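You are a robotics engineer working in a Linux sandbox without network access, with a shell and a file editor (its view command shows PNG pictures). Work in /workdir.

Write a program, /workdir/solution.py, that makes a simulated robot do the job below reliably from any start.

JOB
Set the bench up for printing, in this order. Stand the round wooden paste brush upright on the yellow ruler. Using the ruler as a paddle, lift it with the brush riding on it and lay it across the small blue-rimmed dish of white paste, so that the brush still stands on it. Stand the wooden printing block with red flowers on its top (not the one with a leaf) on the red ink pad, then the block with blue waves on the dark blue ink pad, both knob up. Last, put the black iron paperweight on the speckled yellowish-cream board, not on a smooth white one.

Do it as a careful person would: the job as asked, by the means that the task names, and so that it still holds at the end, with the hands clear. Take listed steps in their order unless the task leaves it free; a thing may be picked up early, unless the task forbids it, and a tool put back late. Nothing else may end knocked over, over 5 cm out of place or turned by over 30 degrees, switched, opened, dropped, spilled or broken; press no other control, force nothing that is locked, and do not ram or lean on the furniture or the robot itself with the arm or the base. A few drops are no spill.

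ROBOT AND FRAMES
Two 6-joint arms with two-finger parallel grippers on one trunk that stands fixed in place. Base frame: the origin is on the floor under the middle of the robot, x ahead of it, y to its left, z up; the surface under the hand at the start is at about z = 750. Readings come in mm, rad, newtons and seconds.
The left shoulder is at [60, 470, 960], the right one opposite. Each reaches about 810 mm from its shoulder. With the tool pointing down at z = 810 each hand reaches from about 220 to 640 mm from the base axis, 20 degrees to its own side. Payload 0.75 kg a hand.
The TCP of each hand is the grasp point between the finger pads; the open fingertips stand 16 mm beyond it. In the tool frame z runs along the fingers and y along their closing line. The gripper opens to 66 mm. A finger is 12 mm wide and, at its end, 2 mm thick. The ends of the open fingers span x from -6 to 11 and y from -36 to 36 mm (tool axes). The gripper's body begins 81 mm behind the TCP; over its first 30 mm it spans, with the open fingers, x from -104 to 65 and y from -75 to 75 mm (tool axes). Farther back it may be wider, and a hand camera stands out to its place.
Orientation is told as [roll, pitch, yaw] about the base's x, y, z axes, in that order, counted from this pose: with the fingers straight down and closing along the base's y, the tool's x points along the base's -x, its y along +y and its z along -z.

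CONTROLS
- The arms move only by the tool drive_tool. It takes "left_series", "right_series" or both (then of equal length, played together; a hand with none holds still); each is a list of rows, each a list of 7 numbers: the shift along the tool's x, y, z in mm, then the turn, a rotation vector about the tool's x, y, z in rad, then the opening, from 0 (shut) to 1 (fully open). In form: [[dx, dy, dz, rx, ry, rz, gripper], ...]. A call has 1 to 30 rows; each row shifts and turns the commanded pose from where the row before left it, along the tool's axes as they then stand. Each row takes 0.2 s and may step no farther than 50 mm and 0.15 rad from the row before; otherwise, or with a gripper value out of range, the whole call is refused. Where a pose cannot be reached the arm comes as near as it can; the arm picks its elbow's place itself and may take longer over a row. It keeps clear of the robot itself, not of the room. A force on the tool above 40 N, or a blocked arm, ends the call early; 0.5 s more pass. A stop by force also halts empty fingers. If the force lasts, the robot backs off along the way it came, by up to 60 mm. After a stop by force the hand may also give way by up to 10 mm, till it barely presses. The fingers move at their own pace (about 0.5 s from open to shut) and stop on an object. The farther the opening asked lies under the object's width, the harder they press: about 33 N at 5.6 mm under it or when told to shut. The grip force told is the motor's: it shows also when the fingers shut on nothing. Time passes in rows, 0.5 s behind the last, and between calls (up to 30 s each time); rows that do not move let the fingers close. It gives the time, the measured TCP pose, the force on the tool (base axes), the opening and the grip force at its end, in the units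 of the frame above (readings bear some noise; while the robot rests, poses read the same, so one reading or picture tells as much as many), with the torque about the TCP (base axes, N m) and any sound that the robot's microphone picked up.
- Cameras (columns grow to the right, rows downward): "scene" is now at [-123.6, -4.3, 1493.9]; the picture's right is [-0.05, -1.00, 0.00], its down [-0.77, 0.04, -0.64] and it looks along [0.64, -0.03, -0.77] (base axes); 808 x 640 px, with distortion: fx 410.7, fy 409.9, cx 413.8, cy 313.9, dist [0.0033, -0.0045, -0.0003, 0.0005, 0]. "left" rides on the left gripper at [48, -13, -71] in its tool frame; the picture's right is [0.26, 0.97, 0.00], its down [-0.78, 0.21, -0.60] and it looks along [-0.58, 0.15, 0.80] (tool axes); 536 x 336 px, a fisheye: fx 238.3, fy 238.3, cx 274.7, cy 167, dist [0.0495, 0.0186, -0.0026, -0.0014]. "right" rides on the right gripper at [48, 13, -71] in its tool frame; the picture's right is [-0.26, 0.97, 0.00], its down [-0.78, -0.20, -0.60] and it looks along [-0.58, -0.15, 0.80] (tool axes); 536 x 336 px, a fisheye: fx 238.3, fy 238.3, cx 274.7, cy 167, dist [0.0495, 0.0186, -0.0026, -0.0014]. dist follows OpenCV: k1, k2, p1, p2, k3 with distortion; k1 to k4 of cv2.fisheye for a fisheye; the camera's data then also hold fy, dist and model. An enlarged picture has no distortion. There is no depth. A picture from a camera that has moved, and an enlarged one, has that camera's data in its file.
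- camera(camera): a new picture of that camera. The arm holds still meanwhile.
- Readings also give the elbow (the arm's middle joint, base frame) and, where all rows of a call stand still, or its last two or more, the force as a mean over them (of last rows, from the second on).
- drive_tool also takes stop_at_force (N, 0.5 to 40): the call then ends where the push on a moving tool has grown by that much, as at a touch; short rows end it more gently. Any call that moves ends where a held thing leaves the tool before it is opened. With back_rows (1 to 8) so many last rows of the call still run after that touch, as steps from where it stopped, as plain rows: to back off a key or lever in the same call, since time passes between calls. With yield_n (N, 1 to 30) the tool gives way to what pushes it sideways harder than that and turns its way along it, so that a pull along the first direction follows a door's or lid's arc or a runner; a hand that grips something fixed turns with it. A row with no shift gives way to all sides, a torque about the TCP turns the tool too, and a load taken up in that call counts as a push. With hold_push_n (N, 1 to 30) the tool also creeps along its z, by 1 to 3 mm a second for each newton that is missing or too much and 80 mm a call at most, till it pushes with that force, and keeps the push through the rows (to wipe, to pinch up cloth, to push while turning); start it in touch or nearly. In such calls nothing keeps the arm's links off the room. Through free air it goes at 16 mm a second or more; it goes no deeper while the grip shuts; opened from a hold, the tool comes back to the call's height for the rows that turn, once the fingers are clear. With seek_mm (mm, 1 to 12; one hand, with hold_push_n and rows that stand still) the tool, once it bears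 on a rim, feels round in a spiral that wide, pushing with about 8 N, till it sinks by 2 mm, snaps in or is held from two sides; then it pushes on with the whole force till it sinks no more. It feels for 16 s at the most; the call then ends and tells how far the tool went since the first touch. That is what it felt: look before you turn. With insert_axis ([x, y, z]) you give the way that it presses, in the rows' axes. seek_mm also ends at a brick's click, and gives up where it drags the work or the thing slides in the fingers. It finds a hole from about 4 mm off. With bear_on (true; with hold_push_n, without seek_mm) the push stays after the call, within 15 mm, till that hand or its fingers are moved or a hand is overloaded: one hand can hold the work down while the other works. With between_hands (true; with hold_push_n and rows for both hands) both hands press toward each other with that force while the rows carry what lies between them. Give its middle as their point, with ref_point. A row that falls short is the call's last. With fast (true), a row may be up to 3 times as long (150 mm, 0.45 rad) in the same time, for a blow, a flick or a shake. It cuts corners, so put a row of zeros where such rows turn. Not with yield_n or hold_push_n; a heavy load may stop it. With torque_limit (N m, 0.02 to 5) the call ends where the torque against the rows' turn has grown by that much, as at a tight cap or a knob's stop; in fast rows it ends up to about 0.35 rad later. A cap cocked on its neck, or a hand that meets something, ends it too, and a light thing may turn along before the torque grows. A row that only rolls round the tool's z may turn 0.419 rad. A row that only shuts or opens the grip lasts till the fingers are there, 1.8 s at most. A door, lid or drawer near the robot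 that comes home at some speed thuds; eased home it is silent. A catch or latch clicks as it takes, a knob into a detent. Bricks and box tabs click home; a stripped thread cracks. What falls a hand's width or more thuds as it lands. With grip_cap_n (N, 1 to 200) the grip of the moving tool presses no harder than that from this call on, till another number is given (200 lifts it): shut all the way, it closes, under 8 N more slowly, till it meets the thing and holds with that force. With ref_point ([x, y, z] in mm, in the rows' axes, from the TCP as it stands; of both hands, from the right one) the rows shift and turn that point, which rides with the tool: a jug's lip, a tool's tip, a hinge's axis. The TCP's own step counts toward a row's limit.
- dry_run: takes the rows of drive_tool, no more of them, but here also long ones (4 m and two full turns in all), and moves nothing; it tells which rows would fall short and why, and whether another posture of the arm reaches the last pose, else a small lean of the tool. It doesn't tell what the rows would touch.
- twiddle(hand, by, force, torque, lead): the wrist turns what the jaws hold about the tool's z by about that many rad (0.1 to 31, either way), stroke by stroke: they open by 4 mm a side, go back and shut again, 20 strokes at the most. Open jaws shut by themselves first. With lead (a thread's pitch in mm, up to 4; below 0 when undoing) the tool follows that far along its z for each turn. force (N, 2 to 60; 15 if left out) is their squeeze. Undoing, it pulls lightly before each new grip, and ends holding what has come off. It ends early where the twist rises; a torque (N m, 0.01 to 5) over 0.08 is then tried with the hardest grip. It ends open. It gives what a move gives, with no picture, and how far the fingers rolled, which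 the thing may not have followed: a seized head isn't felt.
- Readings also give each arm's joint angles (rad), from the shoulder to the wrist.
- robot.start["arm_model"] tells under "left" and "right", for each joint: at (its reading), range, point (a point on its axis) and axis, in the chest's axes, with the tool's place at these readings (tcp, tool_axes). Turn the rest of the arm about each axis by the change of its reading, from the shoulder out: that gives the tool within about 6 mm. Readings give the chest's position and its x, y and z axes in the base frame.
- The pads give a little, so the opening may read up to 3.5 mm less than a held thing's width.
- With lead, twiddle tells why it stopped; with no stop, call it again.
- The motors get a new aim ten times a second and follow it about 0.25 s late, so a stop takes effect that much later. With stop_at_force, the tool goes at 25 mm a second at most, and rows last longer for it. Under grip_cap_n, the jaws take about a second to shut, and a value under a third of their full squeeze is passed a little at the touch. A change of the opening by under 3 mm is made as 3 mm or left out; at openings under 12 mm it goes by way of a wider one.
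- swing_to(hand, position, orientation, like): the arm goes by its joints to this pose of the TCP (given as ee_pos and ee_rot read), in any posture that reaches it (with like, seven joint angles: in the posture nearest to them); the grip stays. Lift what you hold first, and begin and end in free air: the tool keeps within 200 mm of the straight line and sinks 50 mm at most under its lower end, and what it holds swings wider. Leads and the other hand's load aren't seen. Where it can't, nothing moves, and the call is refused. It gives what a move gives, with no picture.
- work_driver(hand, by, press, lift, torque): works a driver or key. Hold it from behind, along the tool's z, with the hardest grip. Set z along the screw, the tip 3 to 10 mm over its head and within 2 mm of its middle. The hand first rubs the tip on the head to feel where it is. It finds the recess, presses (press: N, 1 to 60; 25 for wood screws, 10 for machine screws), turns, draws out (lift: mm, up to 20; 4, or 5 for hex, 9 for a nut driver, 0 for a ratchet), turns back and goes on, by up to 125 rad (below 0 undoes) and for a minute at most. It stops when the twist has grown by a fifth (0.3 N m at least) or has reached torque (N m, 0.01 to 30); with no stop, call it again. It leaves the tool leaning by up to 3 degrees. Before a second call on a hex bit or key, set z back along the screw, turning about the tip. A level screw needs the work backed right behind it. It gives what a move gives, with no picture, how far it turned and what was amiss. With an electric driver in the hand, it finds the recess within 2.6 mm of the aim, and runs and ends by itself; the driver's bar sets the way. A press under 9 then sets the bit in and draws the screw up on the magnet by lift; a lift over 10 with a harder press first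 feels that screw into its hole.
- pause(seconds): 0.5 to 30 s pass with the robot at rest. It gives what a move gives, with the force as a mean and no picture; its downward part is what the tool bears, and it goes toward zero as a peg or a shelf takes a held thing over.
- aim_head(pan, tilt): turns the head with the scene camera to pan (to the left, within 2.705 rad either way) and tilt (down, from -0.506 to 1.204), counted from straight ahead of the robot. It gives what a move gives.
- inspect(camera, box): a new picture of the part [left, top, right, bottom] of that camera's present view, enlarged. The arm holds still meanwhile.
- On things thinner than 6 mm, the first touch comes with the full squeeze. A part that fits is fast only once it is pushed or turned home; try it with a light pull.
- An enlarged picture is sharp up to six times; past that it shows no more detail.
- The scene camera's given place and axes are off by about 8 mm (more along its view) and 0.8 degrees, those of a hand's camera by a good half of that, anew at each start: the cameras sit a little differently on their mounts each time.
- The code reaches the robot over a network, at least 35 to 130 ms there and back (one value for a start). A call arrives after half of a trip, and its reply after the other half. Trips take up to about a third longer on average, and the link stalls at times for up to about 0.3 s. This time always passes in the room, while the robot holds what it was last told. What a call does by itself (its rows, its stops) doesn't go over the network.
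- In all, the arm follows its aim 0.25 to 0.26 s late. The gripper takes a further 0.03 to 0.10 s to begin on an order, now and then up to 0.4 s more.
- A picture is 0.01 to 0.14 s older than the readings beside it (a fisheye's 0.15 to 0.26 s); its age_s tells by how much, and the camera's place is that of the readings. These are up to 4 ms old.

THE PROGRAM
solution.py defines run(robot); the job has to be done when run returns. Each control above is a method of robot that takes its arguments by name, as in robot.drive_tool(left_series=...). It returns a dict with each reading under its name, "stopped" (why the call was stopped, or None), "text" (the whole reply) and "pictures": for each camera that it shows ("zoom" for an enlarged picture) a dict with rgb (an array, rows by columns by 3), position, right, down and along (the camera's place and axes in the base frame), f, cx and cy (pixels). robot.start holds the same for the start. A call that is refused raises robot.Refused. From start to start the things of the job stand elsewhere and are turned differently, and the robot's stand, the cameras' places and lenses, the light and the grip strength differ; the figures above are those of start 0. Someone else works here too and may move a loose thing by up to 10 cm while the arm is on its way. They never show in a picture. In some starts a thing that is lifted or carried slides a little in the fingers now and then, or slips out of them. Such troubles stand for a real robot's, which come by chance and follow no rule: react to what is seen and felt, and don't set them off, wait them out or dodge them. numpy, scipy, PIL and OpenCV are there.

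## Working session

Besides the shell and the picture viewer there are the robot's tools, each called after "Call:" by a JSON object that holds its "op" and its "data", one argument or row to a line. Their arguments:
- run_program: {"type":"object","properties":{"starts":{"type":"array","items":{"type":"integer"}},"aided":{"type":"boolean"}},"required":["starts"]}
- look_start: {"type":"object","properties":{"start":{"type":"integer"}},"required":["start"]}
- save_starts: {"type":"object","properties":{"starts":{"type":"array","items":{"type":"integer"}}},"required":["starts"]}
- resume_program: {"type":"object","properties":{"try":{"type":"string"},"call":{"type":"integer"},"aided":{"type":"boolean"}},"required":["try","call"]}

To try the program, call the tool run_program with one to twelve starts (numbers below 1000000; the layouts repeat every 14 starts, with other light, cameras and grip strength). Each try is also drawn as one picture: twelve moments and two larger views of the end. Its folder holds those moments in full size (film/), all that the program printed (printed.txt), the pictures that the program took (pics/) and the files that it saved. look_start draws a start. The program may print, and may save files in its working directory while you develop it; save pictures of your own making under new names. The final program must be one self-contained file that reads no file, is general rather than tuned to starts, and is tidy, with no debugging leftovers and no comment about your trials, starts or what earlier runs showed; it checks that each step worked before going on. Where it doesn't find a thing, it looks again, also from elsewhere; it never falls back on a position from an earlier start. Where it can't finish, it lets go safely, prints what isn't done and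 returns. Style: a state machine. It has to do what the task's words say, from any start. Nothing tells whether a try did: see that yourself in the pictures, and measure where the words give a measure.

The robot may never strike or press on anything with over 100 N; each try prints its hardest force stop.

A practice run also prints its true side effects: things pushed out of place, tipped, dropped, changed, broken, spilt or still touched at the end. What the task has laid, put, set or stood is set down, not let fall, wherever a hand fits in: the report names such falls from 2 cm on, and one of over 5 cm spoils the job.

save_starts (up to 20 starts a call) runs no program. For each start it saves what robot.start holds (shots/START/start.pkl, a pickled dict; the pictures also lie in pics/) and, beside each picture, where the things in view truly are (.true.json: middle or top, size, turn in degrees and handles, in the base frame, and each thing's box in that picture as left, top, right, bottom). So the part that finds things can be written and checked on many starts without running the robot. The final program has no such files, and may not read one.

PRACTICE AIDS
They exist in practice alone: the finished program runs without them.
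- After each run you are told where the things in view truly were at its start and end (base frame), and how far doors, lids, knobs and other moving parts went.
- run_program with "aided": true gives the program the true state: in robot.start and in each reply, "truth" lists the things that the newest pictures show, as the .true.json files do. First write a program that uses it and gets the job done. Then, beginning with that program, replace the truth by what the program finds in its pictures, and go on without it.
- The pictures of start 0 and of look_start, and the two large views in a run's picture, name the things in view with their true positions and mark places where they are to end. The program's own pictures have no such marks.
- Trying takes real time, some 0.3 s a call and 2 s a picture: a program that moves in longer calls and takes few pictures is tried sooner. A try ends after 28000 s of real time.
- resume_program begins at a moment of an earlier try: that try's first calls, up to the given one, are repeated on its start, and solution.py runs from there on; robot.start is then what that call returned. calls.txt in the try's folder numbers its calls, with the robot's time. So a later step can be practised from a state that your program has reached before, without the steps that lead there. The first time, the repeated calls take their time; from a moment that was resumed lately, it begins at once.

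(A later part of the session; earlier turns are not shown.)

```bash
cd /workdir; cat src/a_head.py src/b_things.py
```

```text
"""Set the bench up for printing.

The program is a state machine (class Job). It finds the things with the head
camera, measures the errors of both arms and of all cameras against them, and
then takes up the first step of the job that does not hold, until all do.

Lengths are in mm and angles in rad. A pose is a 4x4 matrix in the base frame.
"""
import itertools
from collections import Counter, defaultdict
from dataclasses import dataclass, field, replace

import cv2
import numpy as np
from scipy import ndimage
from scipy.spatial.transform import Rotation

TABLE = 750.0
UP = np.array([0.0, 0.0, 1.0])
CELL = 4.0
BENCH = np.stack(np.meshgrid(np.arange(140, 800, CELL), np.arange(-680, 680, CELL), [TABLE],
                             indexing="ij"), -1)[:, :, 0]
SPOTS = BENCH[15:-20:2, ::2].reshape(-1, 3)


# ------------------------------------------------------------------ geometry

def turn(vector):
    """Rotation matrix of a rotation vector."""
    return cv2.Rodrigues(np.asarray(vector, float))[0]


def turn_vector(rotation):
    return Rotation.from_matrix(rotation).as_rotvec()


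def pose_of(position, rotation):
    pose = np.eye(4)
    pose[:3, :3], pose[:3, 3] = rotation, position
    return pose


def level_pose(position, yaw):
    return pose_of(position, turn(UP * yaw))


def shifted(pose, shift):
    return pose_of(pose[:3, 3] + shift, pose[:3, :3])


def nudged(pose, change):
    """The pose shifted by change[:3] and turned on the spot by change[3:]."""
    return pose_of(pose[:3, 3] + change[:3], turn(change[3:]) @ pose[:3, :3])


def change_between(start, end):
    """The inverse of nudged."""
    return np.r_[end[:3, 3] - start[:3, 3], turn_vector(end[:3, :3] @ start[:3, :3].T)]


def placed(pose, points):
    return np.asarray(points, float) @ pose[:3, :3].T + pose[:3, 3]


def seen_from(pose, points):
    return (np.asarray(points, float) - pose[:3, 3]) @ pose[:3, :3]


def yaw_of(pose):
    return np.arctan2(pose[1, 0], pose[0, 0])


def wrapped(angle, period=2 * np.pi):
    return (angle + period / 2) % period - period / 2


def unit(vectors):
    return vectors / np.maximum(np.linalg.norm(vectors, axis=-1, keepdims=True), 1e-9)


def heading(angle):
    return np.stack([np.cos(angle), np.sin(angle), np.zeros_like(angle)], -1)


FINGERS_DOWN = np.diag([-1.0, 1.0, -1.0])


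def tool_pose(position, yaw, lean=0.0):
    """A hand that faces toward yaw, its fingers tipped forward from straight down by lean."""
    return pose_of(position, turn(UP * yaw) @ turn([0, -lean, 0]) @ FINGERS_DOWN)



# -------------------------------------------------------------------- things

# Brightness, redness and blueness, as logarithms of the ratio to the bench's wood.
PALETTE = {
    "wood": (0.0, 0.0, 0.01), "shade": (-0.5, 0.02, -0.03), "stain": (-0.2, 0.2, 0.06),
    "amber": (-0.3, 0.12, -0.24), "brown": (-0.6, 0.39, -0.17), "red": (-1.0, 0.9, 0.17),
    "yellow": (0.3, -0.17, -0.36), "cream": (0.4, -0.23, 0.21), "white": (0.42, -0.25, 0.41),
    "wave": (0.03, -0.25, 0.41), "blue": (-0.42, -0.32, 0.57), "navy": (-0.95, -0.31, 0.83),
    "grey": (-0.38, -0.16, 0.35), "dark": (-0.95, -0.11, 0.29), "green": (-0.45, -0.85, 0.1),
    "unseen": (9.0, 9.0, 9.0),
}
UNSEEN = len(PALETTE) - 1


def colours(names):
    """A table that tells for each label whether it is one of these colours."""
    return np.isin(list(PALETTE), names.split())


def box(half_x, half_y, z, step=9.0):
    """Points along a level rectangle, and their outward normals."""
    points, normals = [], []
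    for sign in (1, -1):
        for x in np.linspace(4 - half_x, half_x - 4, int(2 * half_x / step) + 1):
            points.append([x, sign * half_y, z])
            normals.append([0, sign, 0])
        for y in np.linspace(4 - half_y, half_y - 4, int(2 * half_y / step) + 1):
            points.append([sign * half_x, y, z])
            normals.append([sign, 0, 0])
    return np.array([points, normals], float)


def arc(radius, z, first=-np.pi, last=np.pi, count=24):
    """Points along a level arc, and their outward normals."""
    normals = heading(first + (last - first) * (np.arange(count) + 0.5) / count)
    return np.array([normals * radius + UP * z, normals])


def lattice(xs, ys, zs):
    return np.array(list(itertools.product(xs, ys, zs)), float)


def patch(half_x, half_y, z, count_x=7, count_y=7):
    return lattice(np.linspace(-half_x, half_x, count_x), np.linspace(-half_y, half_y, count_y), [z])


def slab(half_x, half_y, top):
    return patch(half_x, half_y, top, int(half_x / 5) + 2, int(half_y / 5) + 2)


def drum(radius, top):
    return np.vstack([arc(radius, top)[0], arc(radius / 2, top, count=8)[0]])


@dataclass
class Grip:
    height: float
    width: float
    opening: float
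    beyond: float = 0.0     # how far beyond the TCP the pads meet the thing


@dataclass(eq=False)
class Thing:
    """A thing of the job. Its origin is the middle of its foot; a round one's x faces the viewer."""

    name: str
    period: float           # the turn after which it looks the same; 0 for a round thing
    face: str               # the colours inside its outline
    contrast: tuple         # weights of red, green and blue that make that face stand out
    outline: np.ndarray     # points and normals
    marks: list             # (colours, points, weight): what it looks like; the face comes first
    parts: list             # the tops of its convex parts, the one at its foot first
    cover: str              # colours that may lie over it; the robot is dark
    seat: float = 0.0       # the height at which another thing stands on it
    grip: Grip = None
    pose: np.ndarray = None
    change: np.ndarray = field(default_factory=lambda: np.zeros(6))

    @property
    def position(self):
        return self.pose[:3, 3]

    def pose_in(self, view):
        pose = nudged(self.pose, self.change)
        if self.period:
            return pose
        return level_pose(pose[:3, 3], np.arctan2(*(view.pose[:3, 3] - pose[:3, 3])[1::-1]))

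    def covers(self, points, margin=0.0):
        """Whether the points lie over its foot, widened by the margin."""
        local, half = seen_from(self.pose, points)[..., :2], self.parts[0][:, :2].max(0) + margin
        if self.period:
            return (np.abs(local) < half).all(-1)
        return np.linalg.norm(local, axis=-1) < half[0]


def flat_marks(face, half_x, half_y, z, counts=(7, 7)):
    return [(face, patch(half_x - 4, half_y - 4, z, *counts), 1.0),
            (face, box(half_x + 6, half_y + 6, z, 16)[0], -1.0)]


def ink_pad(name, face, contrast, cover):
    return Thing(name, np.pi / 2, face, contrast, box(48.3, 48.3, 16, 11), flat_marks(face, 48, 48, 16),
                 [slab(54, 54, 18)], "dark brown stain white " + cover, seat=18)


def printing_block(name, period, face, contrast, marks):
    marks += [(face, box(39, 39, 24, 12)[0], -0.6), ("brown stain", patch(6, 6, 58, 3, 3), 0.2),
              ("brown red " + face, box(33, 33, 12, 12)[0], 0.2)]
    return Thing(name, period, face, contrast, box(32.6, 32.6, 23.6, 8), marks,
                 [slab(33, 33, 24), drum(15, 73)], "dark brown", grip=Grip(62, 30, 56))


def known_things():
    """The things of the job, each after those that it can stand on."""
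    white, blue = (0, 0, 1), (-1, 0, 1)
    flowers = np.vstack([arc(13, 24, count=10)[0] + [-9, 7, 0], arc(7, 24, count=8)[0] + [16.5, -16, 0],
                         arc(1.5, 24, count=4)[0] + [21, 18, 0]])
    bristles = np.vstack([arc(21, z, -1.2, 1.2, 9)[0] for z in (5, 11, 17)])
    handle = np.vstack([arc(20, 32, -1, 1, 6)[0], lattice([8], [-6, 6], [55, 65, 75])])
    ferrule_edge = arc(20, 25, -1.1, 1.1, 10) * [[[1]], [[-1]]]
    return [
        Thing("dish", 0, "white cream wave", white, arc(46.1, 22, count=36),
              [("white cream wave", arc(40, 22, count=32)[0], 0.8), ("blue wave navy grey", arc(48.2, 22)[0], 0.2),
               ("white cream wave", arc(55, 22)[0], -1.0)], [drum(50, 22)], "dark yellow amber", seat=22),
        ink_pad("red pad", "red", (0.7, -1.4, 0.35), "cream"),
        ink_pad("blue pad", "navy", blue, "wave grey"),
        Thing("cream board", np.pi, "cream white", white, box(58.2, 65.7, 2, 13),
              [("cream white", patch(54, 61, 2), 0.5), ("cream", patch(54, 61, 2), 0.5),
               ("cream white", box(65, 73, 2, 16)[0], -0.5)],
              [slab(60.5, 68, 2)], "dark grey", seat=2),
        Thing("ruler", np.pi, "yellow", (-1.3, 2.6, -1.3), box(156, 17.15, 2.3, 9),
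              flat_marks("yellow", 156, 17, 2.3, (32, 3)), [slab(156, 17, 3)], "dark amber", seat=3, grip=Grip(16, 34, 48)),
        printing_block("flower block", 2 * np.pi, "cream white", white,
                       [("cream white", box(30, 30, 24, 8)[0], 0.35), ("red", flowers, 0.25)]),
        printing_block("wave block", np.pi / 2, "wave blue grey", blue,
                       [("wave blue grey", patch(28, 28, 24), 0.6)]),
        Thing("paperweight", 0, "dark grey", (-0.7, 0, 0),
              np.hstack([arc(28, 1, -1.5, 1.5, 14), arc(28, 11, 1.7, 2.7, 5), arc(28, 11, -2.7, -1.7, 5)]),
              [("dark grey", drum(24, 7), 0.7), ("dark", arc(24, 7)[0], 0.3), ("dark grey", arc(38, 7)[0], -0.8)],
              [drum(28, 20), drum(11, 40)], "", grip=Grip(31, 21, 48, 7)),
        Thing("brush", 0, "dark grey", (-0.7, 0, 0), np.hstack([arc(22, 0, -1.5, 1.5, 16), ferrule_edge]),
              [("dark grey", bristles, 0.65), ("amber", handle, 0.35), ("dark grey", handle, -0.5),
               ("dark grey", arc(29, 0, -1.8, 1.8, 12)[0], -0.7)],
              [drum(22, 40), drum(13, 94)], "", grip=Grip(70, 25, 52)),
    ]
```

```bash
cd /workdir; cat src/c_vision.py
```

```text
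# -------------------------------------------------------------------- seeing

def camera_pose(picture):
    axes = np.transpose([picture["right"], picture["down"], picture["along"]])
    return pose_of(picture["position"], Rotation.from_matrix(axes).as_matrix())


@dataclass(eq=False)
class Camera:
    """A camera with its measured errors: those of its mount, and the bloom of edges in pixels."""

    name: str
    arm: object = None
    mount: np.ndarray = field(default_factory=lambda: np.zeros(6))
    bloom: np.ndarray = field(default_factory=lambda: np.zeros(1))


class View:
    """A fisheye or an enlarged picture, with the place of its camera and a colour for each pixel."""

    def __init__(self, camera, picture, hidden=()):
        self.camera, self.told = camera, camera_pose(picture)
        self.rgb = picture["rgb"].astype(np.float32)
        self.focal = np.array([picture["f"], picture.get("fy", picture["f"])])
        self.centre = np.array([picture["cx"], picture["cy"]])
        self.fisheye = picture["dist"] if picture.get("model") == "fisheye" else None
        self.joints = camera.arm.joints() - camera.arm.offsets if camera.arm else None
        self.slack = np.zeros(6)
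        self.update()
        self.labels = np.zeros(self.rgb.shape[:2], np.uint8)
        for part in hidden:
            self.hide(part)
        self.sort_colours()

    def update(self):
        """Place the camera by the errors as they are known now; slack is this picture's own."""
        arm, error = self.camera.arm, self.camera.mount + self.slack
        told = arm.pose_at(self.joints + arm.offsets) @ arm.lens if arm else self.told
        self.pose = told @ nudged(np.eye(4), error)

    def project(self, points):
        local = seen_from(self.pose, points)
        if self.fisheye is None:
            return local[..., :2] / np.maximum(local[..., 2:], 1.0) * self.focal + self.centre
        off = np.maximum(np.linalg.norm(local[..., :2], axis=-1, keepdims=True), 1e-9)
        angle = np.minimum(np.arctan2(off, local[..., 2:]), 1.45)
        bent = angle * np.polyval([*self.fisheye[::-1], 1], angle ** 2)
        return local[..., :2] * bent / off * self.focal + self.centre

    def sort_colours(self):
        """Label each pixel that is not hidden with the nearest colour, the wood being the reference."""
        distance = (self.pose[2, 3] - TABLE) / max(0.5, -self.pose[2, 2])
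        smooth = cv2.GaussianBlur(self.rgb, (0, 0), 1.4 * self.focal[0] / distance)
        seen = (self.labels != UNSEEN) & (smooth.max(2) > 6)
        red, green, blue = np.moveaxis(np.log(smooth + 8), -1, 0)
        tone = np.dstack([green, red - green, blue - green])
        pixels = np.unique(np.rint(self.project(BENCH[::2, ::2]) / 8).reshape(-1, 2), axis=0) * 8
        bench = self.read(tone, pixels, 0)[self.read(seen, pixels, False)]
        wood = bench[(bench[:, 1] > 0.11) & (bench[:, 1] < 0.5) & (bench[:, 2] < -0.22)]
        if len(wood):
            tone -= np.median(wood[wood[:, 0] > np.percentile(wood[:, 0], 90) - 0.8], axis=0)
        weights = np.array([0.16, 1, 1], np.float32)
        distances = [(tone - np.float32(colour)) ** 2 @ weights for colour in PALETTE.values()]
        self.labels[seen] = np.argmin(distances, axis=0)[seen]
        self.labels[~seen] = UNSEEN

    @staticmethod
    def read(image, pixels, outside):
        column, row = np.moveaxis(np.rint(pixels).astype(int), -1, 0)
        inside = (column >= 0) & (column < image.shape[1]) & (row >= 0) & (row < image.shape[0])
        values = image[row * inside, column * inside]
        values[~inside] = outside
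        return values

    def labels_at(self, points):
        return self.read(self.labels, self.project(points), UNSEEN)

    def hide(self, points):
        """Mark as unseen what lies behind a convex body."""
        hull = cv2.convexHull(np.rint(self.project(points)).astype(np.int32))
        cv2.fillConvexPoly(self.labels, hull, UNSEEN)


def labels_for(thing, view, places, points):
    """The colours at the thing's points, were it at each of the places (x, y, z, yaw)."""
    yaw = places[:, 3] if thing.period else np.arctan2(*(view.pose[:3, 3] - places[:, :3]).T[1::-1])
    ahead, left = heading(yaw)[:, None], heading(yaw + np.pi / 2)[:, None]
    x, y, z = points.T[:, None, :, None]
    return view.labels_at(places[:, None, :3] + x * ahead + y * left + z * UP)


def likeness(thing, view, places):
    """How much the picture looks like the thing at each place: 1 at the best, 0.5 where all is hidden."""
    score = np.zeros(len(places))
    for names, points, weight in thing.marks:
        worth = np.where(colours(names), 1.0, 0.5 * (weight > 0) * colours("unseen " + thing.cover))
        score += weight * worth[labels_for(thing, view, places, points)].mean(1)
    return score


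def hidden_share(thing, view):
    labels = view.labels_at(placed(thing.pose_in(view), thing.marks[0][1]))
    return colours("unseen " + thing.cover)[labels].mean()


def search(thing, view, spots, height_at):
    """The pose in which the thing fits the picture best, starting from these spots, and how well."""
    def with_heights(places):
        places[:, 2] = height_at(places[:, :3])
        return places

    names, face, _ = thing.marks[0]
    places = with_heights(np.c_[spots, np.zeros(len(spots))])
    probes = face[::len(face) // 16] * [min(1, 45 / face[:, 0].max()), 1, 1]
    places = places[colours(names)[labels_for(thing, view, places, probes)].mean(1) > 0.08]
    if not len(places):
        return None, 0.0
    turn_step = 9 / thing.parts[0][:, 0].max()
    yaws = np.arange(0, thing.period, turn_step) if thing.period else [0.0]
    batches = [places + [0, 0, 0, yaw] for yaw in yaws]
    steps = np.insert(lattice([-1, 0, 1], [-1, 0, 1], [-1, 0, 1] if thing.period else [0]), 2, 0, axis=1)
    for size, kept in ((4.0, 100), (3.0, 30), (2.0, 10), (1.0, 10), (0.0, 1)):
        scores = np.concatenate([likeness(thing, view, batch) for batch in batches])
        best = np.vstack(batches)[np.argsort(-scores)[:kept]]
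        batches = [with_heights(place + steps * size * [1, 1, 0, turn_step / 8]) for place in best]
    return level_pose(best[0, :3], best[0, 3]), scores.max()


def speckled(thing, view):
    """Whether the yellowness of the thing's top varies over a few millimetres."""
    pixels = view.project(placed(thing.pose, patch(50, 56, thing.seat, 101, 113))).reshape(101, 113, 2)
    top = np.log(cv2.remap(view.rgb, pixels.astype(np.float32), None, cv2.INTER_LINEAR) + 8)
    fine, coarse = (cv2.GaussianBlur(top[..., 2] - top[..., 1], (0, 0), width) for width in (1.2, 4))
    return np.median(np.abs(fine - coarse)) > 0.0055


class Sighting:
    """The edges of a thing in a picture, sought within reach pixels of where they are expected."""

    def __init__(self, view, thing, reach):
        self.view, self.thing = view, thing
        pose = thing.pose_in(view)
        points, normals = placed(pose, thing.outline[0]), thing.outline[1] @ pose[:3, :3].T
        pixels = view.project(points)
        along = unit(view.project(points + np.cross(pose[:3, 2], normals)) - pixels)
        across = along[:, ::-1] * [1, -1]
        across *= np.sign(((view.project(points + normals) - pixels) * across).sum(1, keepdims=True))
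        steps = np.arange(-reach - 2, reach + 2.01, 0.5)
        grid = (pixels[:, None, None] + across[:, None, None] * steps[:, None, None]
                + along[:, None, None] * np.arange(-2, 3)[:, None]).astype(np.float32)
        samples = cv2.remap(view.rgb, grid.reshape(len(points), -1, 2), None, cv2.INTER_LINEAR,
                            borderMode=cv2.BORDER_REPLICATE)
        profiles = (samples.reshape(len(points), -1, 5, 3) @ np.array(thing.contrast, float)).mean(2)
        slopes = -ndimage.gaussian_filter1d(profiles, 1.6, axis=1, order=1)[:, 4:-4]
        peak = slopes.argmax(1).clip(1, slopes.shape[1] - 2)
        before, top, after = (slopes[np.arange(len(peak)), peak + k] for k in (-1, 0, 1))
        between = np.clip((before - after) / np.minimum(before - 2 * top + after, -1e-9) / 2, -1, 1)
        found = pixels + across * (steps[4 + peak] + between / 2)[:, None]
        inner, outer = (view.read(view.labels, view.project(points + normals * mm) + found - pixels, UNSEEN)
                        for mm in (-3, 7))
        good = colours(thing.face)[inner] & ~colours("unseen dark")[outer] & (top > 1.2)
        self.points, self.pixels, self.across = thing.outline[0][good], found[good], across[good]

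    def misses(self):
        expected = self.view.project(placed(self.thing.pose_in(self.view), self.points))
        return ((expected - self.pixels) * self.across).sum(1) + self.view.camera.bloom

    def share(self, within=1.5):
        """The part of the outline that was found where it is expected."""
        return (np.abs(self.misses()) < within).sum() / len(self.thing.outline[0])

    def depends_on(self, array):
        camera = self.view.camera
        return any(array is own for own in (self.thing.change, self.view.slack, camera.mount, camera.bloom,
                                            camera.arm and camera.arm.offsets, camera.arm and camera.arm.footing))


def adjust(sightings, unknowns, noise, rounds=3):
    """Robust least squares on edges with that noise in pixels.

    The unknowns are pairs of an array, which is changed in place, and the spreads of its entries.
    """
    def misses(some):
        for view in {sighting.view for sighting in some}:
            view.update()
        return np.concatenate([sighting.misses() for sighting in some] + [[]]) / noise

    free = [(array, k, spread) for array, spreads in unknowns for k, spread in enumerate(spreads) if spread]
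    counts = [len(sighting.points) for sighting in sightings]
    for _ in range(rounds):
        now, slopes = misses(sightings), np.zeros((len(free), sum(counts)))
        for row, (array, k, spread) in zip(slopes, free):
            touched = [sighting.depends_on(array) for sighting in sightings]
            edges = np.repeat(touched, counts)
            array[k] += spread / 1000
            row[edges] = (misses(list(itertools.compress(sightings, touched))) - now[edges]) * 1000
            array[k] -= spread / 1000
        weighted = slopes * 0.3 / (1 + now ** 2)
        prior = np.array([array[k] / spread for array, k, spread in free])
        step = np.linalg.solve(weighted @ slopes.T + np.eye(len(free)), weighted @ now + prior)
        for (array, k, spread), amount in zip(free, step):
            array[k] -= amount * spread
    misses(sightings)


def level_freedom(thing, spread):
    return thing.change, [spread, spread, 0, 0, 0, spread / 100 if thing.period else 0]


def accept_change(thing):
    thing.pose = nudged(thing.pose, thing.change)
    thing.change[:] = 0


def refine(thing, view):
    """Fit the thing's place to its edges. Tells the part of its outline that then fits."""
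    scale = view.focal[0] / np.linalg.norm(thing.position - view.pose[:3, 3])
    for reach in (6 * scale, 3 * scale, 1.5 * scale):
        sighting = Sighting(view, thing, np.ceil(max(reach, 2)))
        adjust([sighting], [level_freedom(thing, 10)], max(0.5, reach / 5))
    accept_change(thing)
    return sighting.share(max(1.0, scale))


def register(view, things):
    """Find a hand picture's own error from the things in it."""
    near = [thing for thing in things if np.linalg.norm(thing.position - view.pose[:3, 3]) < 450]
    pivot, best = np.array([0, 0, -100.0]), (-np.inf, view.slack)
    tests = []
    for thing in near:
        pose = thing.pose_in(view)
        tests += [(colours(thing.face), placed(pose, thing.outline[0] + thing.outline[1] * mm), sign)
                  for mm, sign in ((-6, 1), (6, -1))]
    start = view.pose
    for angles in lattice(*[np.arange(-0.15, 0.151, 0.025)] * 3):
        slack = np.r_[np.cross(pivot, angles), angles]
        view.pose = start @ nudged(np.eye(4), slack)
        score = sum(sign * face[view.labels_at(points)].sum() for face, points, sign in tests)
        best = max(best, (score, slack), key=lambda pair: pair[0])
    view.slack[:] = best[1]
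    view.update()
    for reach in (10, 6, 4, 3):
        sightings = [Sighting(view, thing, reach) for thing in near]
        adjust(sightings, [(view.slack, [30] * 3 + [0.15] * 3)], reach / 5)
    return [sighting for sighting in sightings if sighting.share() > 0.2]


def fit_errors(head_views, hand_views, things):
    """Fit the errors of the arms and cameras, and the things' places, to all the pictures at once.

    Tells whether enough edges then fit for each camera.
    """
    sightings = [sighting for view in hand_views for sighting in register(view, things)]
    sightings += [Sighting(view, thing, 4) for view in head_views for thing in things]
    cameras = list({view.camera: None for view in head_views + hand_views})
    unknowns = [level_freedom(thing, 30) for thing in things]
    for camera in cameras:
        unknowns += [(camera.bloom, [0.5]), (camera.mount, [5 if camera.arm else 10] * 3 + [0.008] * 3)]
        if camera.arm:
            unknowns += [(camera.arm.offsets, [0.02, 0.012, 0.012, 0.05, 0.025, 0.05]),
                         (camera.arm.footing, [4, 4, 4, 0.005, 0.005, 0])]
    for view in hand_views:
        view.slack[:] = 0
    for noise in (20, 4):
        adjust(sightings, unknowns, noise, 2)
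    unknowns += [(view.slack, [0.3] * 3 + [0.001] * 3) for view in hand_views]
    for reach in (4, 3):
        adjust(sightings, unknowns, reach / 5, 2)
        sightings = [Sighting(old.view, old.thing, reach) for old in sightings if len(old.points)]
    adjust(sightings, unknowns, 0.5, 2)
    for thing in things:
        accept_change(thing)
    fitting = Counter()
    for sighting in sightings:
        fitting[sighting.view.camera] += (np.abs(sighting.misses()) < 1).sum()
    note("  fit", [fitting[camera] for camera in cameras], sum(len(s.points) for s in sightings))
    return len(cameras) == 3 and min(fitting[camera] for camera in cameras) > 120
```

```bash
cd /workdir; cat src/d_arm.py src/e_plan.py
```

```text
# ---------------------------------------------------------------------- arms

class Interrupted(Exception):
    """A step cannot go on as planned."""


def hand_parts(gap):
    """Points on the tapering fingers, their rail, the camera and the bracket opposite, in the tool frame."""
    depths = np.linspace(0, 1, 13)
    finger = np.vstack([lattice([-7 - 15 * d, 0, 9 + 15 * d], [gap / 2, gap / 2 + 3 + min(42, 75 * d)], [16 - 97 * d])
                        for d in depths])
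    rail = lattice(np.linspace(-40, 40, 6), np.linspace(-75, 75, 11), [-81, -130])
    lens = lattice([50, 65], [-30, -15, 0, 15, 30], [-68, -110])
    bracket = lattice(np.linspace(-104, -44, 5), [-26, -13, 0, 13, 26], [-90, -140])
    return [finger, finger * [1, -1, 1], rail, lens, bracket]


class Arm:
    """One arm. Its poses and joint angles are true ones: the readings plus the measured errors.

    It moves between stances: the bearing, radius and height of the TCP about the shoulder,
    the hand's twist from facing outward, and its lean. The joints are soft and stick, so
    every command leads the aim by the sag and by the friction of the way each joint is going.
    """

    JOINTS = [0, 1, 3, 4, 5, 6]
    OPENING = 66.0
    SLOP = np.array([2, 1.5, 2, 4, 4, 8]) / 1000
    RISE = np.array([0, 0, 1.0, 0, 0])

    def __init__(self, robot, side):
        self.robot, self.side, self.reading = robot, side, robot.start
        model, chest = robot.start["arm_model"][side], np.array(robot.start["chest position"])
        self.zero, self.limits = (np.array(model[key])[self.JOINTS] for key in ("at", "range"))
        self.pivots = np.array(model["point"])[self.JOINTS] + chest
        self.axes = unit(np.array(model["axis"])[self.JOINTS])
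        axes = Rotation.from_matrix(np.transpose(model["tool_axes"])).as_matrix()
        self.tool = pose_of(model["tcp"] + chest, axes)
        self.shoulder = self.pivots[1]
        self.wrist = seen_from(self.tool, self.pivots[4])
        self.lens = np.linalg.inv(self.read_pose()) @ camera_pose(robot.start["pictures"][side])
        self.rest = np.array([0.28 * np.sign(self.shoulder[1]), 250, TABLE + 250, 0, 0])
        self.offsets, self.footing = np.zeros(6), np.zeros(6)
        self.way = np.zeros(6)          # for each joint, from -1 (last went down) to 1 (up)
        self.trim = np.zeros((2, 6))    # learnt lead for going down and for going up
        self.command, self.gap_asked = self.read_pose(), self.OPENING
        self.aim, self.stance = self.joints(), self.stance_of(self.command)

    # kinematics

    def forward(self, joints):
        """The tool's pose by the arm's model, with a point on each joint's axis and the axes."""
        chain, pivots, axes = np.eye(4), [], []
        for pivot, axis, angle in zip(self.pivots, self.axes, joints - self.zero):
            pivots.append(placed(chain, pivot))
            axes.append(chain[:3, :3] @ axis)
            rotation = turn(axis * angle)
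            chain = chain @ pose_of(pivot - rotation @ pivot, rotation)
        return chain @ self.tool, np.array(pivots), np.array(axes)

    def inverse(self, pose, joints):
        """The joint angles near the given ones at which the model reaches the pose."""
        weights = np.array([1, 1, 1, 200, 200, 200.0])
        for _ in range(60):
            now, pivots, axes = self.forward(joints)
            miss = change_between(now, pose) * weights
            if np.abs(miss).max() < 0.01:
                return joints
            jacobian = np.c_[np.cross(axes, now[:3, 3] - pivots), axes] * weights
            step = np.linalg.solve(jacobian @ jacobian.T + 0.1 * np.eye(6), jacobian @ miss)
            joints = joints + step * min(1.0, 0.3 / np.abs(step).max())
        raise Interrupted(f"the {self.side} arm cannot reach there")

    def base(self):
        """Takes the model's poses to true ones: the arm stands off by its footing."""
        return nudged(level_pose(self.shoulder, 0), self.footing) @ level_pose(-self.shoulder, 0)

    def pose_at(self, joints):
        return self.base() @ self.forward(joints)[0]

    def joints_for(self, stance, near):
        return self.inverse(np.linalg.inv(self.base()) @ self.pose_for(stance), near)

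    def pose_for(self, stance):
        bearing, radius, height, twist, lean = stance
        position = [*(self.shoulder + radius * heading(bearing))[:2], height]
        return tool_pose(position, bearing + twist, lean)

    def stance_of(self, pose):
        x, y, _ = pose[:3, 3] - self.shoulder
        bearing, yaw = np.arctan2(y, x), np.arctan2(-pose[0, 1], pose[1, 1])
        lean = np.arctan2(pose[:3, 2] @ heading(yaw), -pose[2, 2])
        return np.array([bearing, np.hypot(x, y), pose[2, 3], wrapped(yaw - bearing), lean])

    def stretch(self, pose):
        """The distance from the shoulder to the wrist."""
        return np.linalg.norm(placed(pose, self.wrist) - self.shoulder)

    # readings

    def read(self, name):
        return np.array(self.reading[f"{self.side}_{name}"])

    def read_pose(self):
        rotation = Rotation.from_euler("xyz", self.read("ee_rot")).as_matrix() @ FINGERS_DOWN
        return pose_of(self.read("ee_pos"), rotation)

    def joints(self):
        return self.inverse(self.read_pose(), self.read("joint angles")[self.JOINTS]) + self.offsets

    def pose(self):
        return self.pose_at(self.joints())

    def gap(self):
        return float(self.read("finger_gap"))

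    def parts(self):
        """Points round each convex part of the hand and the forearm."""
        pose, pivots, _ = self.forward(self.joints())
        cube = lattice(*[[-35, 35]] * 3)
        links = [np.vstack([cube + start, cube + end])
                 for start, end in ((placed(pose, [0, 0, -130]), pivots[4]), (pivots[4], pivots[3]))]
        return [placed(self.pose(), part) for part in hand_parts(self.gap())] + links

    # motion

    def led(self, joints):
        """The pose to command so that the joints come to these angles."""
        out = np.linalg.norm((self.forward(joints)[1][4] - self.shoulder)[:2])
        sag = np.array([0, -0.051 * out, -6, 0, 0, 0]) / 1000
        friction = np.array([1.5, 4.8 + 0.033 * out, 8, 3.3, 4.8, 1.5]) / 1000
        trim = self.trim[0] + (self.trim[1] - self.trim[0]) * (1 + self.way) / 2
        return self.forward(joints - self.offsets + sag + friction * self.way + trim)[0]

    def rows(self, commands):
        steps = [np.linalg.inv(before) @ after for before, after in zip([self.command] + commands, commands)]
        series = [[*change_between(np.eye(4), step).tolist(), self.gap_asked / self.OPENING] for step in steps]
        return {f"{self.side}_series": series}

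    def drive(self, commands):
        for first in range(0, len(commands), 30):
            some = commands[first:first + 30]
            try:
                self.reading = self.robot.drive_tool(**self.rows(some))
                self.command, trouble = some[-1], self.reading["stopped"]
            except self.robot.Refused as refusal:
                self.reading, trouble = self.robot.pause(seconds=0.5), str(refusal)
            if trouble:
                self.command = self.read_pose()
                self.aim_here()
                raise Interrupted(trouble)

    def aim_here(self):
        self.aim, self.stance, self.way = self.joints(), self.stance_of(self.pose()), np.zeros(6)

    def can_follow(self, stances):
        """Whether the arm gets through these stances, clear of its limits and of the robot."""
        joints, commands = self.aim, []
        try:
            for start, end in zip([self.stance] + stances, stances):
                for stance in np.linspace(start, end, 4)[1:]:
                    joints = self.joints_for(stance, joints)
                    room = np.r_[joints - self.offsets - self.limits[:, 0], self.limits[:, 1] - joints + self.offsets]
                    if room.min() < 0.05 or joints[4] < 0.25:
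                        return False
                    commands.append(self.led(joints))
            return "fall short" not in self.robot.dry_run(**self.rows(commands))["text"]
        except (Interrupted, self.robot.Refused):
            return False

    def swing_to_rest(self):
        """Go to the rest stance by the joints; this also sets the commanded pose exactly."""
        self.way, self.trim = np.zeros(6), np.zeros((2, 6))
        joints = self.joints_for(self.rest, self.zero)
        command = self.led(joints)
        angles = Rotation.from_matrix(command[:3, :3] @ FINGERS_DOWN).as_euler("xyz")
        try:
            self.reading = self.robot.swing_to(hand=self.side, position=command[:3, 3].tolist(),
                                               orientation=angles.tolist())
        except self.robot.Refused as refusal:
            raise Interrupted(str(refusal))
        self.command, self.aim, self.stance = command, joints, self.rest

    def move(self, goal, speed):
        """Go to a stance, easing in and out; speed is the mean one, in mm/s."""
        start, commands = self.stance, []
        turned = np.hypot(goal[0] + goal[3] - start[0] - start[3], goal[4] - start[4])
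        span = max(np.linalg.norm((goal - start)[:3] * [max(start[1], goal[1]), 1, 1]), 330 * turned)
        for share in np.linspace(0, 1, int(span / (0.2 * speed)) + 3)[1:]:
            self.stance = start + (goal - start) * share * share * (3 - 2 * share)
            joints = self.joints_for(self.stance, self.aim)
            self.way = np.clip(self.way + (joints - self.aim) / 0.0015, -1, 1)
            self.aim = joints
            commands.append(self.led(joints))
        self.drive(commands)

    def rise(self, height, speed):
        self.move(self.stance + self.RISE * height, speed)

    def settle(self, tolerance=1.5):
        """Work off what the last move fell short by. Tells how far off the tool is left."""
        for rounds_left in range(5, -1, -1):
            miss = self.aim - self.joints()
            change = change_between(self.pose(), self.pose_at(self.aim))
            off = max(np.linalg.norm(change[:3]), 130 * np.linalg.norm(change[3:]))
            note("      s", round(off, 1), (miss * 1000).round(), self.way.round(1))
            if off < tolerance or not rounds_left:
                return off
            wrong = np.abs(miss) > self.SLOP
            self.trim += 0.8 * miss * wrong * [self.way < -0.5, self.way > 0.5]
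            self.way = np.where(wrong, np.sign(miss), self.way)
            self.drive([self.led(self.aim)] * 2)

    def lower_to_touch(self, expected):
        """Go down in small steps till the tool stops following. Tells the height where it did."""
        lag = self.pose()[2, 3] - self.stance[2]
        while self.stance[2] > expected - 14:
            self.rise(-2, 30)
            height = self.pose()[2, 3]
            note("    touch", round(height - expected, 1), round(height - self.stance[2] - lag, 1))
            if height - self.stance[2] - lag > (3.5 if height < expected + 3 else 7):
                return height
        raise Interrupted("nothing is felt under the hand")

    def relax(self):
        """Stay where the tool is and stop pressing."""
        self.aim_here()
        self.drive([self.led(self.aim)] * 2)

    def set_gap(self, gap):
        self.gap_asked = min(gap, self.OPENING)
        self.drive([self.command] * 3)
        return self.gap()


# ------------------------------------------------------------------ planning

PLATE_FRONT, PLATE_TOP = 180.0, 838.0       # the plate that the arms stand on
TRAVEL = TABLE + 150                        # the TCP's height above everything that is set up
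REACH = 580.0                               # from shoulder to wrist, short of a straight elbow
TWIST = 2.9
MARGINS = (4, 12, 24)


def solid(thing):
    """Points round each convex part of a thing where it stands."""
    return [placed(thing.pose, np.vstack([part, part * [1, 1, 0]])) for part in thing.parts]


def cells(points):
    index = np.rint((points[..., :2] - BENCH[0, 0, :2]) / CELL).astype(np.int32)
    return np.clip(index, 0, np.array(BENCH.shape[:2], np.int32) - 1)


def clutter_in(views, things):
    """The heights to assume over the bench for the robot's plate and for all that is not known."""
    foreign = np.zeros(BENCH.shape[:2], bool)
    for view in views:
        for thing in things:
            for part in solid(thing):
                view.hide(part)
        foreign |= colours("white wave blue navy grey dark green yellow")[view.labels_at(BENCH + 10 * UP)]
    heights = TABLE + 38.0 * ndimage.binary_opening(foreign, np.ones((4, 4)))
    heights[BENCH[..., 0] <= PLATE_FRONT] = PLATE_TOP
    return heights


class Ground:
    """The height of what stands on the bench, widened by each of the margins."""

    def __init__(self, clutter, things):
        heights = clutter.astype(np.float32)
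        for thing in things:
            for part in solid(thing):
                top = np.zeros_like(heights)
                cv2.fillConvexPoly(top, cv2.convexHull(cells(part)[:, ::-1].copy()), float(part[:, 2].max()))
                heights = np.maximum(heights, top)
        sizes = [(2 * int(margin / CELL) + 1,) * 2 for margin in MARGINS]
        self.heights = np.dstack([cv2.dilate(heights, cv2.getStructuringElement(cv2.MORPH_ELLIPSE, size))
                                  for size in sizes])

    def overlap(self, points):
        """For each margin, how deep the points reach into the ground; 0 or less where they do not."""
        rows, columns = cells(points).T
        return (self.heights[rows, columns] - np.maximum(points[:, 2:], TABLE)).max(0)


def grips(thing, arm):
    """Ways to take a thing: the tool's pose in the thing's frame, and a cost."""
    if thing.name == "ruler":
        # Its edges are pinched with upright fingers, beside the brush and outside the dish.
        for along, side, yaw in itertools.product((95, 110, 125, 142), (1, -1), (0, np.pi)):
            yield tool_pose([along * side, 0, thing.grip.height], yaw), (along - 95) / 25
        return
    bearing = arm.stance_of(thing.pose)[0]
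    for lean, twist in itertools.product(np.arange(0, 1.1, 0.15), np.arange(-1.6, 1.7, 0.4)):
        pose = tool_pose(thing.position + UP * thing.grip.height, bearing + twist, lean)
        pose = pose @ level_pose(-UP * thing.grip.beyond, 0)
        yield np.linalg.inv(thing.pose) @ pose, 1.5 * lean


def goals_on(thing, support):
    """Poses for a thing on the middle of a support, and a cost: a square one is best set square."""
    middle, square = support.position + UP * support.seat, thing.period and support.period
    for step in range(0, 360, 5 if thing.name == "ruler" else 15):
        yield 2.0 * bool(square and step % 90), level_pose(middle, yaw_of(support.pose) + np.radians(step))


def goals_on_bench(wish):
    """Poses on the bare bench; the nearer to the wished point, the cheaper."""
    places = np.vstack([lattice(range(270, 471, 40), range(-300, 301, 60), [TABLE]), [*wish[:2], TABLE]])
    for place, step in itertools.product(places, range(0, 360, 30)):
        yield np.linalg.norm((place - wish)[:2]) / 40, level_pose(place, np.radians(step))


@dataclass
class Plan:
    arm: Arm
    thing: Thing
    support: Thing          # None for the bare bench
    grip: np.ndarray        # the tool's pose in the thing's frame
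    goal: np.ndarray = None
    route: list = None      # the stances between the take and the set-down

    def stance_at(self, pose):
        return self.arm.stance_of(pose @ self.grip)


class Planner:
    """Chooses the hand, the grip, the final turn and the route for moving one thing."""

    def __init__(self, arms, things, clutter, thing, support):
        self.arms, self.thing, self.support = arms, thing, support
        others = [other for other in things if other is not thing]
        staying = [other for other in others if not stands_on(other, thing)]
        self.before, self.after = Ground(clutter, others), Ground(clutter, staying)
        self.around = Ground(clutter, [other for other in staying if other is not support])
        self.foot, self.hand = thing.parts[0] * [1, 1, 0], np.vstack(hand_parts(thing.grip.opening))

    def hand_cost(self, plan, pose, ground):
        """The cost of the hand's stance with the thing at a pose; infinite where it does not work."""
        arm, tool = plan.arm, pose @ plan.grip
        stretch, twist = arm.stretch(tool), abs(arm.stance_of(tool)[3])
        raised = arm.stretch(shifted(tool, UP * (TRAVEL - tool[2, 3])))
        if stretch > REACH or raised > REACH + 18 or twist > TWIST:
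            return np.inf
        touches = ground.overlap(placed(tool, self.hand)) > 0
        if touches[0]:
            return np.inf
        return (max(0, stretch - 490) / 40) ** 2 + 0.3 * twist + touches @ [0, 3, 1]

    def goal_cost(self, goal):
        """The cost of the room left round the thing; it should not even hang over anything."""
        foot = placed(goal, self.foot)
        if self.around.overlap(foot)[0] > 0:
            return np.inf
        return (self.around.overlap(foot * [1, 1, 0]) > 0) @ [6, 3, 1.5]

    def find_route(self, plan):
        """Give the plan the lowest way round or over what stands between. Tells its cost."""
        arm, source, first = plan.arm, self.thing.pose, []
        under_plate = PLATE_FRONT + 25 - placed(source, self.foot)[:, 0].min()
        if under_plate > 0:
            first = [plan.stance_at(shifted(source, [out, 0, 12])) for out in (0, under_plate)]
            source = shifted(source, [under_plate, 0, 0])
        start, end = plan.stance_at(source), plan.stance_at(plan.goal)
        moving = np.vstack(hand_parts(self.thing.grip.width) + [seen_from(plan.grip, self.foot)])
        moving = moving[placed(arm.pose_for(start), moving)[:, 2] < start[2] + 110]
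        middle, turned = (source + plan.goal)[:3, 3] / 2, end[0] + end[3] - start[0] - start[3]
        vias = lattice(*[[0, -70, 70, -140, 140]] * 2, [0, -0.5, 0.5] if self.thing.name == "ruler" else [0])
        detours = np.linalg.norm(vias * [0.01, 0.01, 1], axis=1)
        best, lowest = np.inf, max(start[2], end[2]) + 12
        for detour, (x, y, early) in cheapest(zip(detours, vias)):
            if detour + (lowest - start[2]) / 15 >= best:
                break
            via = plan.stance_at(level_pose(middle + [x, y, 0], yaw_of(source) + (0.5 + early) * turned))
            corners = np.array([start, via, end] if detour else [start, end])
            corners[:, 2] = TABLE
            poses = [arm.pose_for(stance) for leg in zip(corners, corners[1:]) for stance in np.linspace(*leg, 18)]
            swept = np.vstack([placed(shifted(pose, UP * (lowest - TABLE)), moving) for pose in poses])
            corners[:, 2] = lowest + max(0, self.after.overlap(swept)[1] + 12)
            lift = corners[0, 2] - start[2]
            cost = detour + lift / 15 + 4 * (lift > 52)
            if cost < best and all(arm.stretch(arm.pose_for(c)) < REACH + 10 and abs(c[3]) < TWIST for c in corners):
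                best, plan.route = cost, first + list(corners)
        return best

    def takes(self):
        for arm in self.arms:
            for grip, cost in grips(self.thing, arm):
                yield cost, Plan(arm, self.thing, self.support, grip)

    def endings(self, plan, goals):
        """The plan with each goal that works, and the cost."""
        for cost, goal in goals:
            cost += self.hand_cost(plan, goal, self.after)
            if cost < np.inf:
                yield cost, replace(plan, goal=goal)

    def free(self, goals):
        return [pair for pair in ((cost + self.goal_cost(goal), goal) for cost, goal in goals) if pair[0] < np.inf]

    def best(self, goals, held=None):
        """The cheapest plan that the arm can follow, or None. A plan under way keeps its grip."""
        goals, sorts = cheapest(self.free(goals))[:150], defaultdict(list)
        for cost, take in [(0, replace(held, support=self.support))] if held else self.takes():
            cost += 0 if held else self.hand_cost(take, self.thing.pose, self.before)
            for more, plan in self.endings(take, goals if cost < np.inf else []):
                turned = wrapped(yaw_of(plan.goal) - yaw_of(self.thing.pose))
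                sort = plan.arm, round(plan.grip[0, 3] / 150), round(turned / 0.4)
                sorts[sort].append((cost + more + 0.3 * abs(turned), plan))
        varied = cheapest(choice for sort in sorts.values() for choice in cheapest(sort)[:2])[:30]
        for cost, plan in cheapest((cost + self.find_route(plan), plan) for cost, plan in varied):
            start, end = plan.stance_at(self.thing.pose), plan.stance_at(plan.goal)
            before = [] if held else [at_travel(start), start]
            if cost < np.inf and plan.arm.can_follow(before + plan.route + [end, at_travel(end)]):
                note("  plan", plan.arm.side, round(cost, 1), start, end, "lift", round(plan.route[-1][2] - start[2]), len(plan.route), "stretch", round(plan.arm.stretch(plan.arm.pose_for(start))), round(plan.arm.stretch(plan.arm.pose_for(end))), "d", plan.grip[0, 3].round())
                return plan
        return None

    def stopovers(self):
        """Poses on the bench from which one hand can take the thing on to its support, and the cost."""
        goals = self.free(goals_on(self.thing, self.support))
        onward = cheapest((cost + more, plan) for cost, take in self.takes()
                          for more, plan in cheapest(self.endings(take, goals))[:1])[:12]
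        for cost, stop in self.free(goals_on_bench(self.thing.position)) if onward else []:
            yield cost / 3 + min(more + self.hand_cost(plan, stop, self.before) for more, plan in onward), stop


def cheapest(choices):
    return sorted(choices, key=lambda choice: choice[0])


def at_travel(stance):
    return stance + Arm.RISE * max(0, TRAVEL - stance[2])


def stands_on(thing, support):
    return bool(support.seat and abs(thing.position[2] - support.position[2] - support.seat) < 0.5
                and support.covers(thing.position))
```

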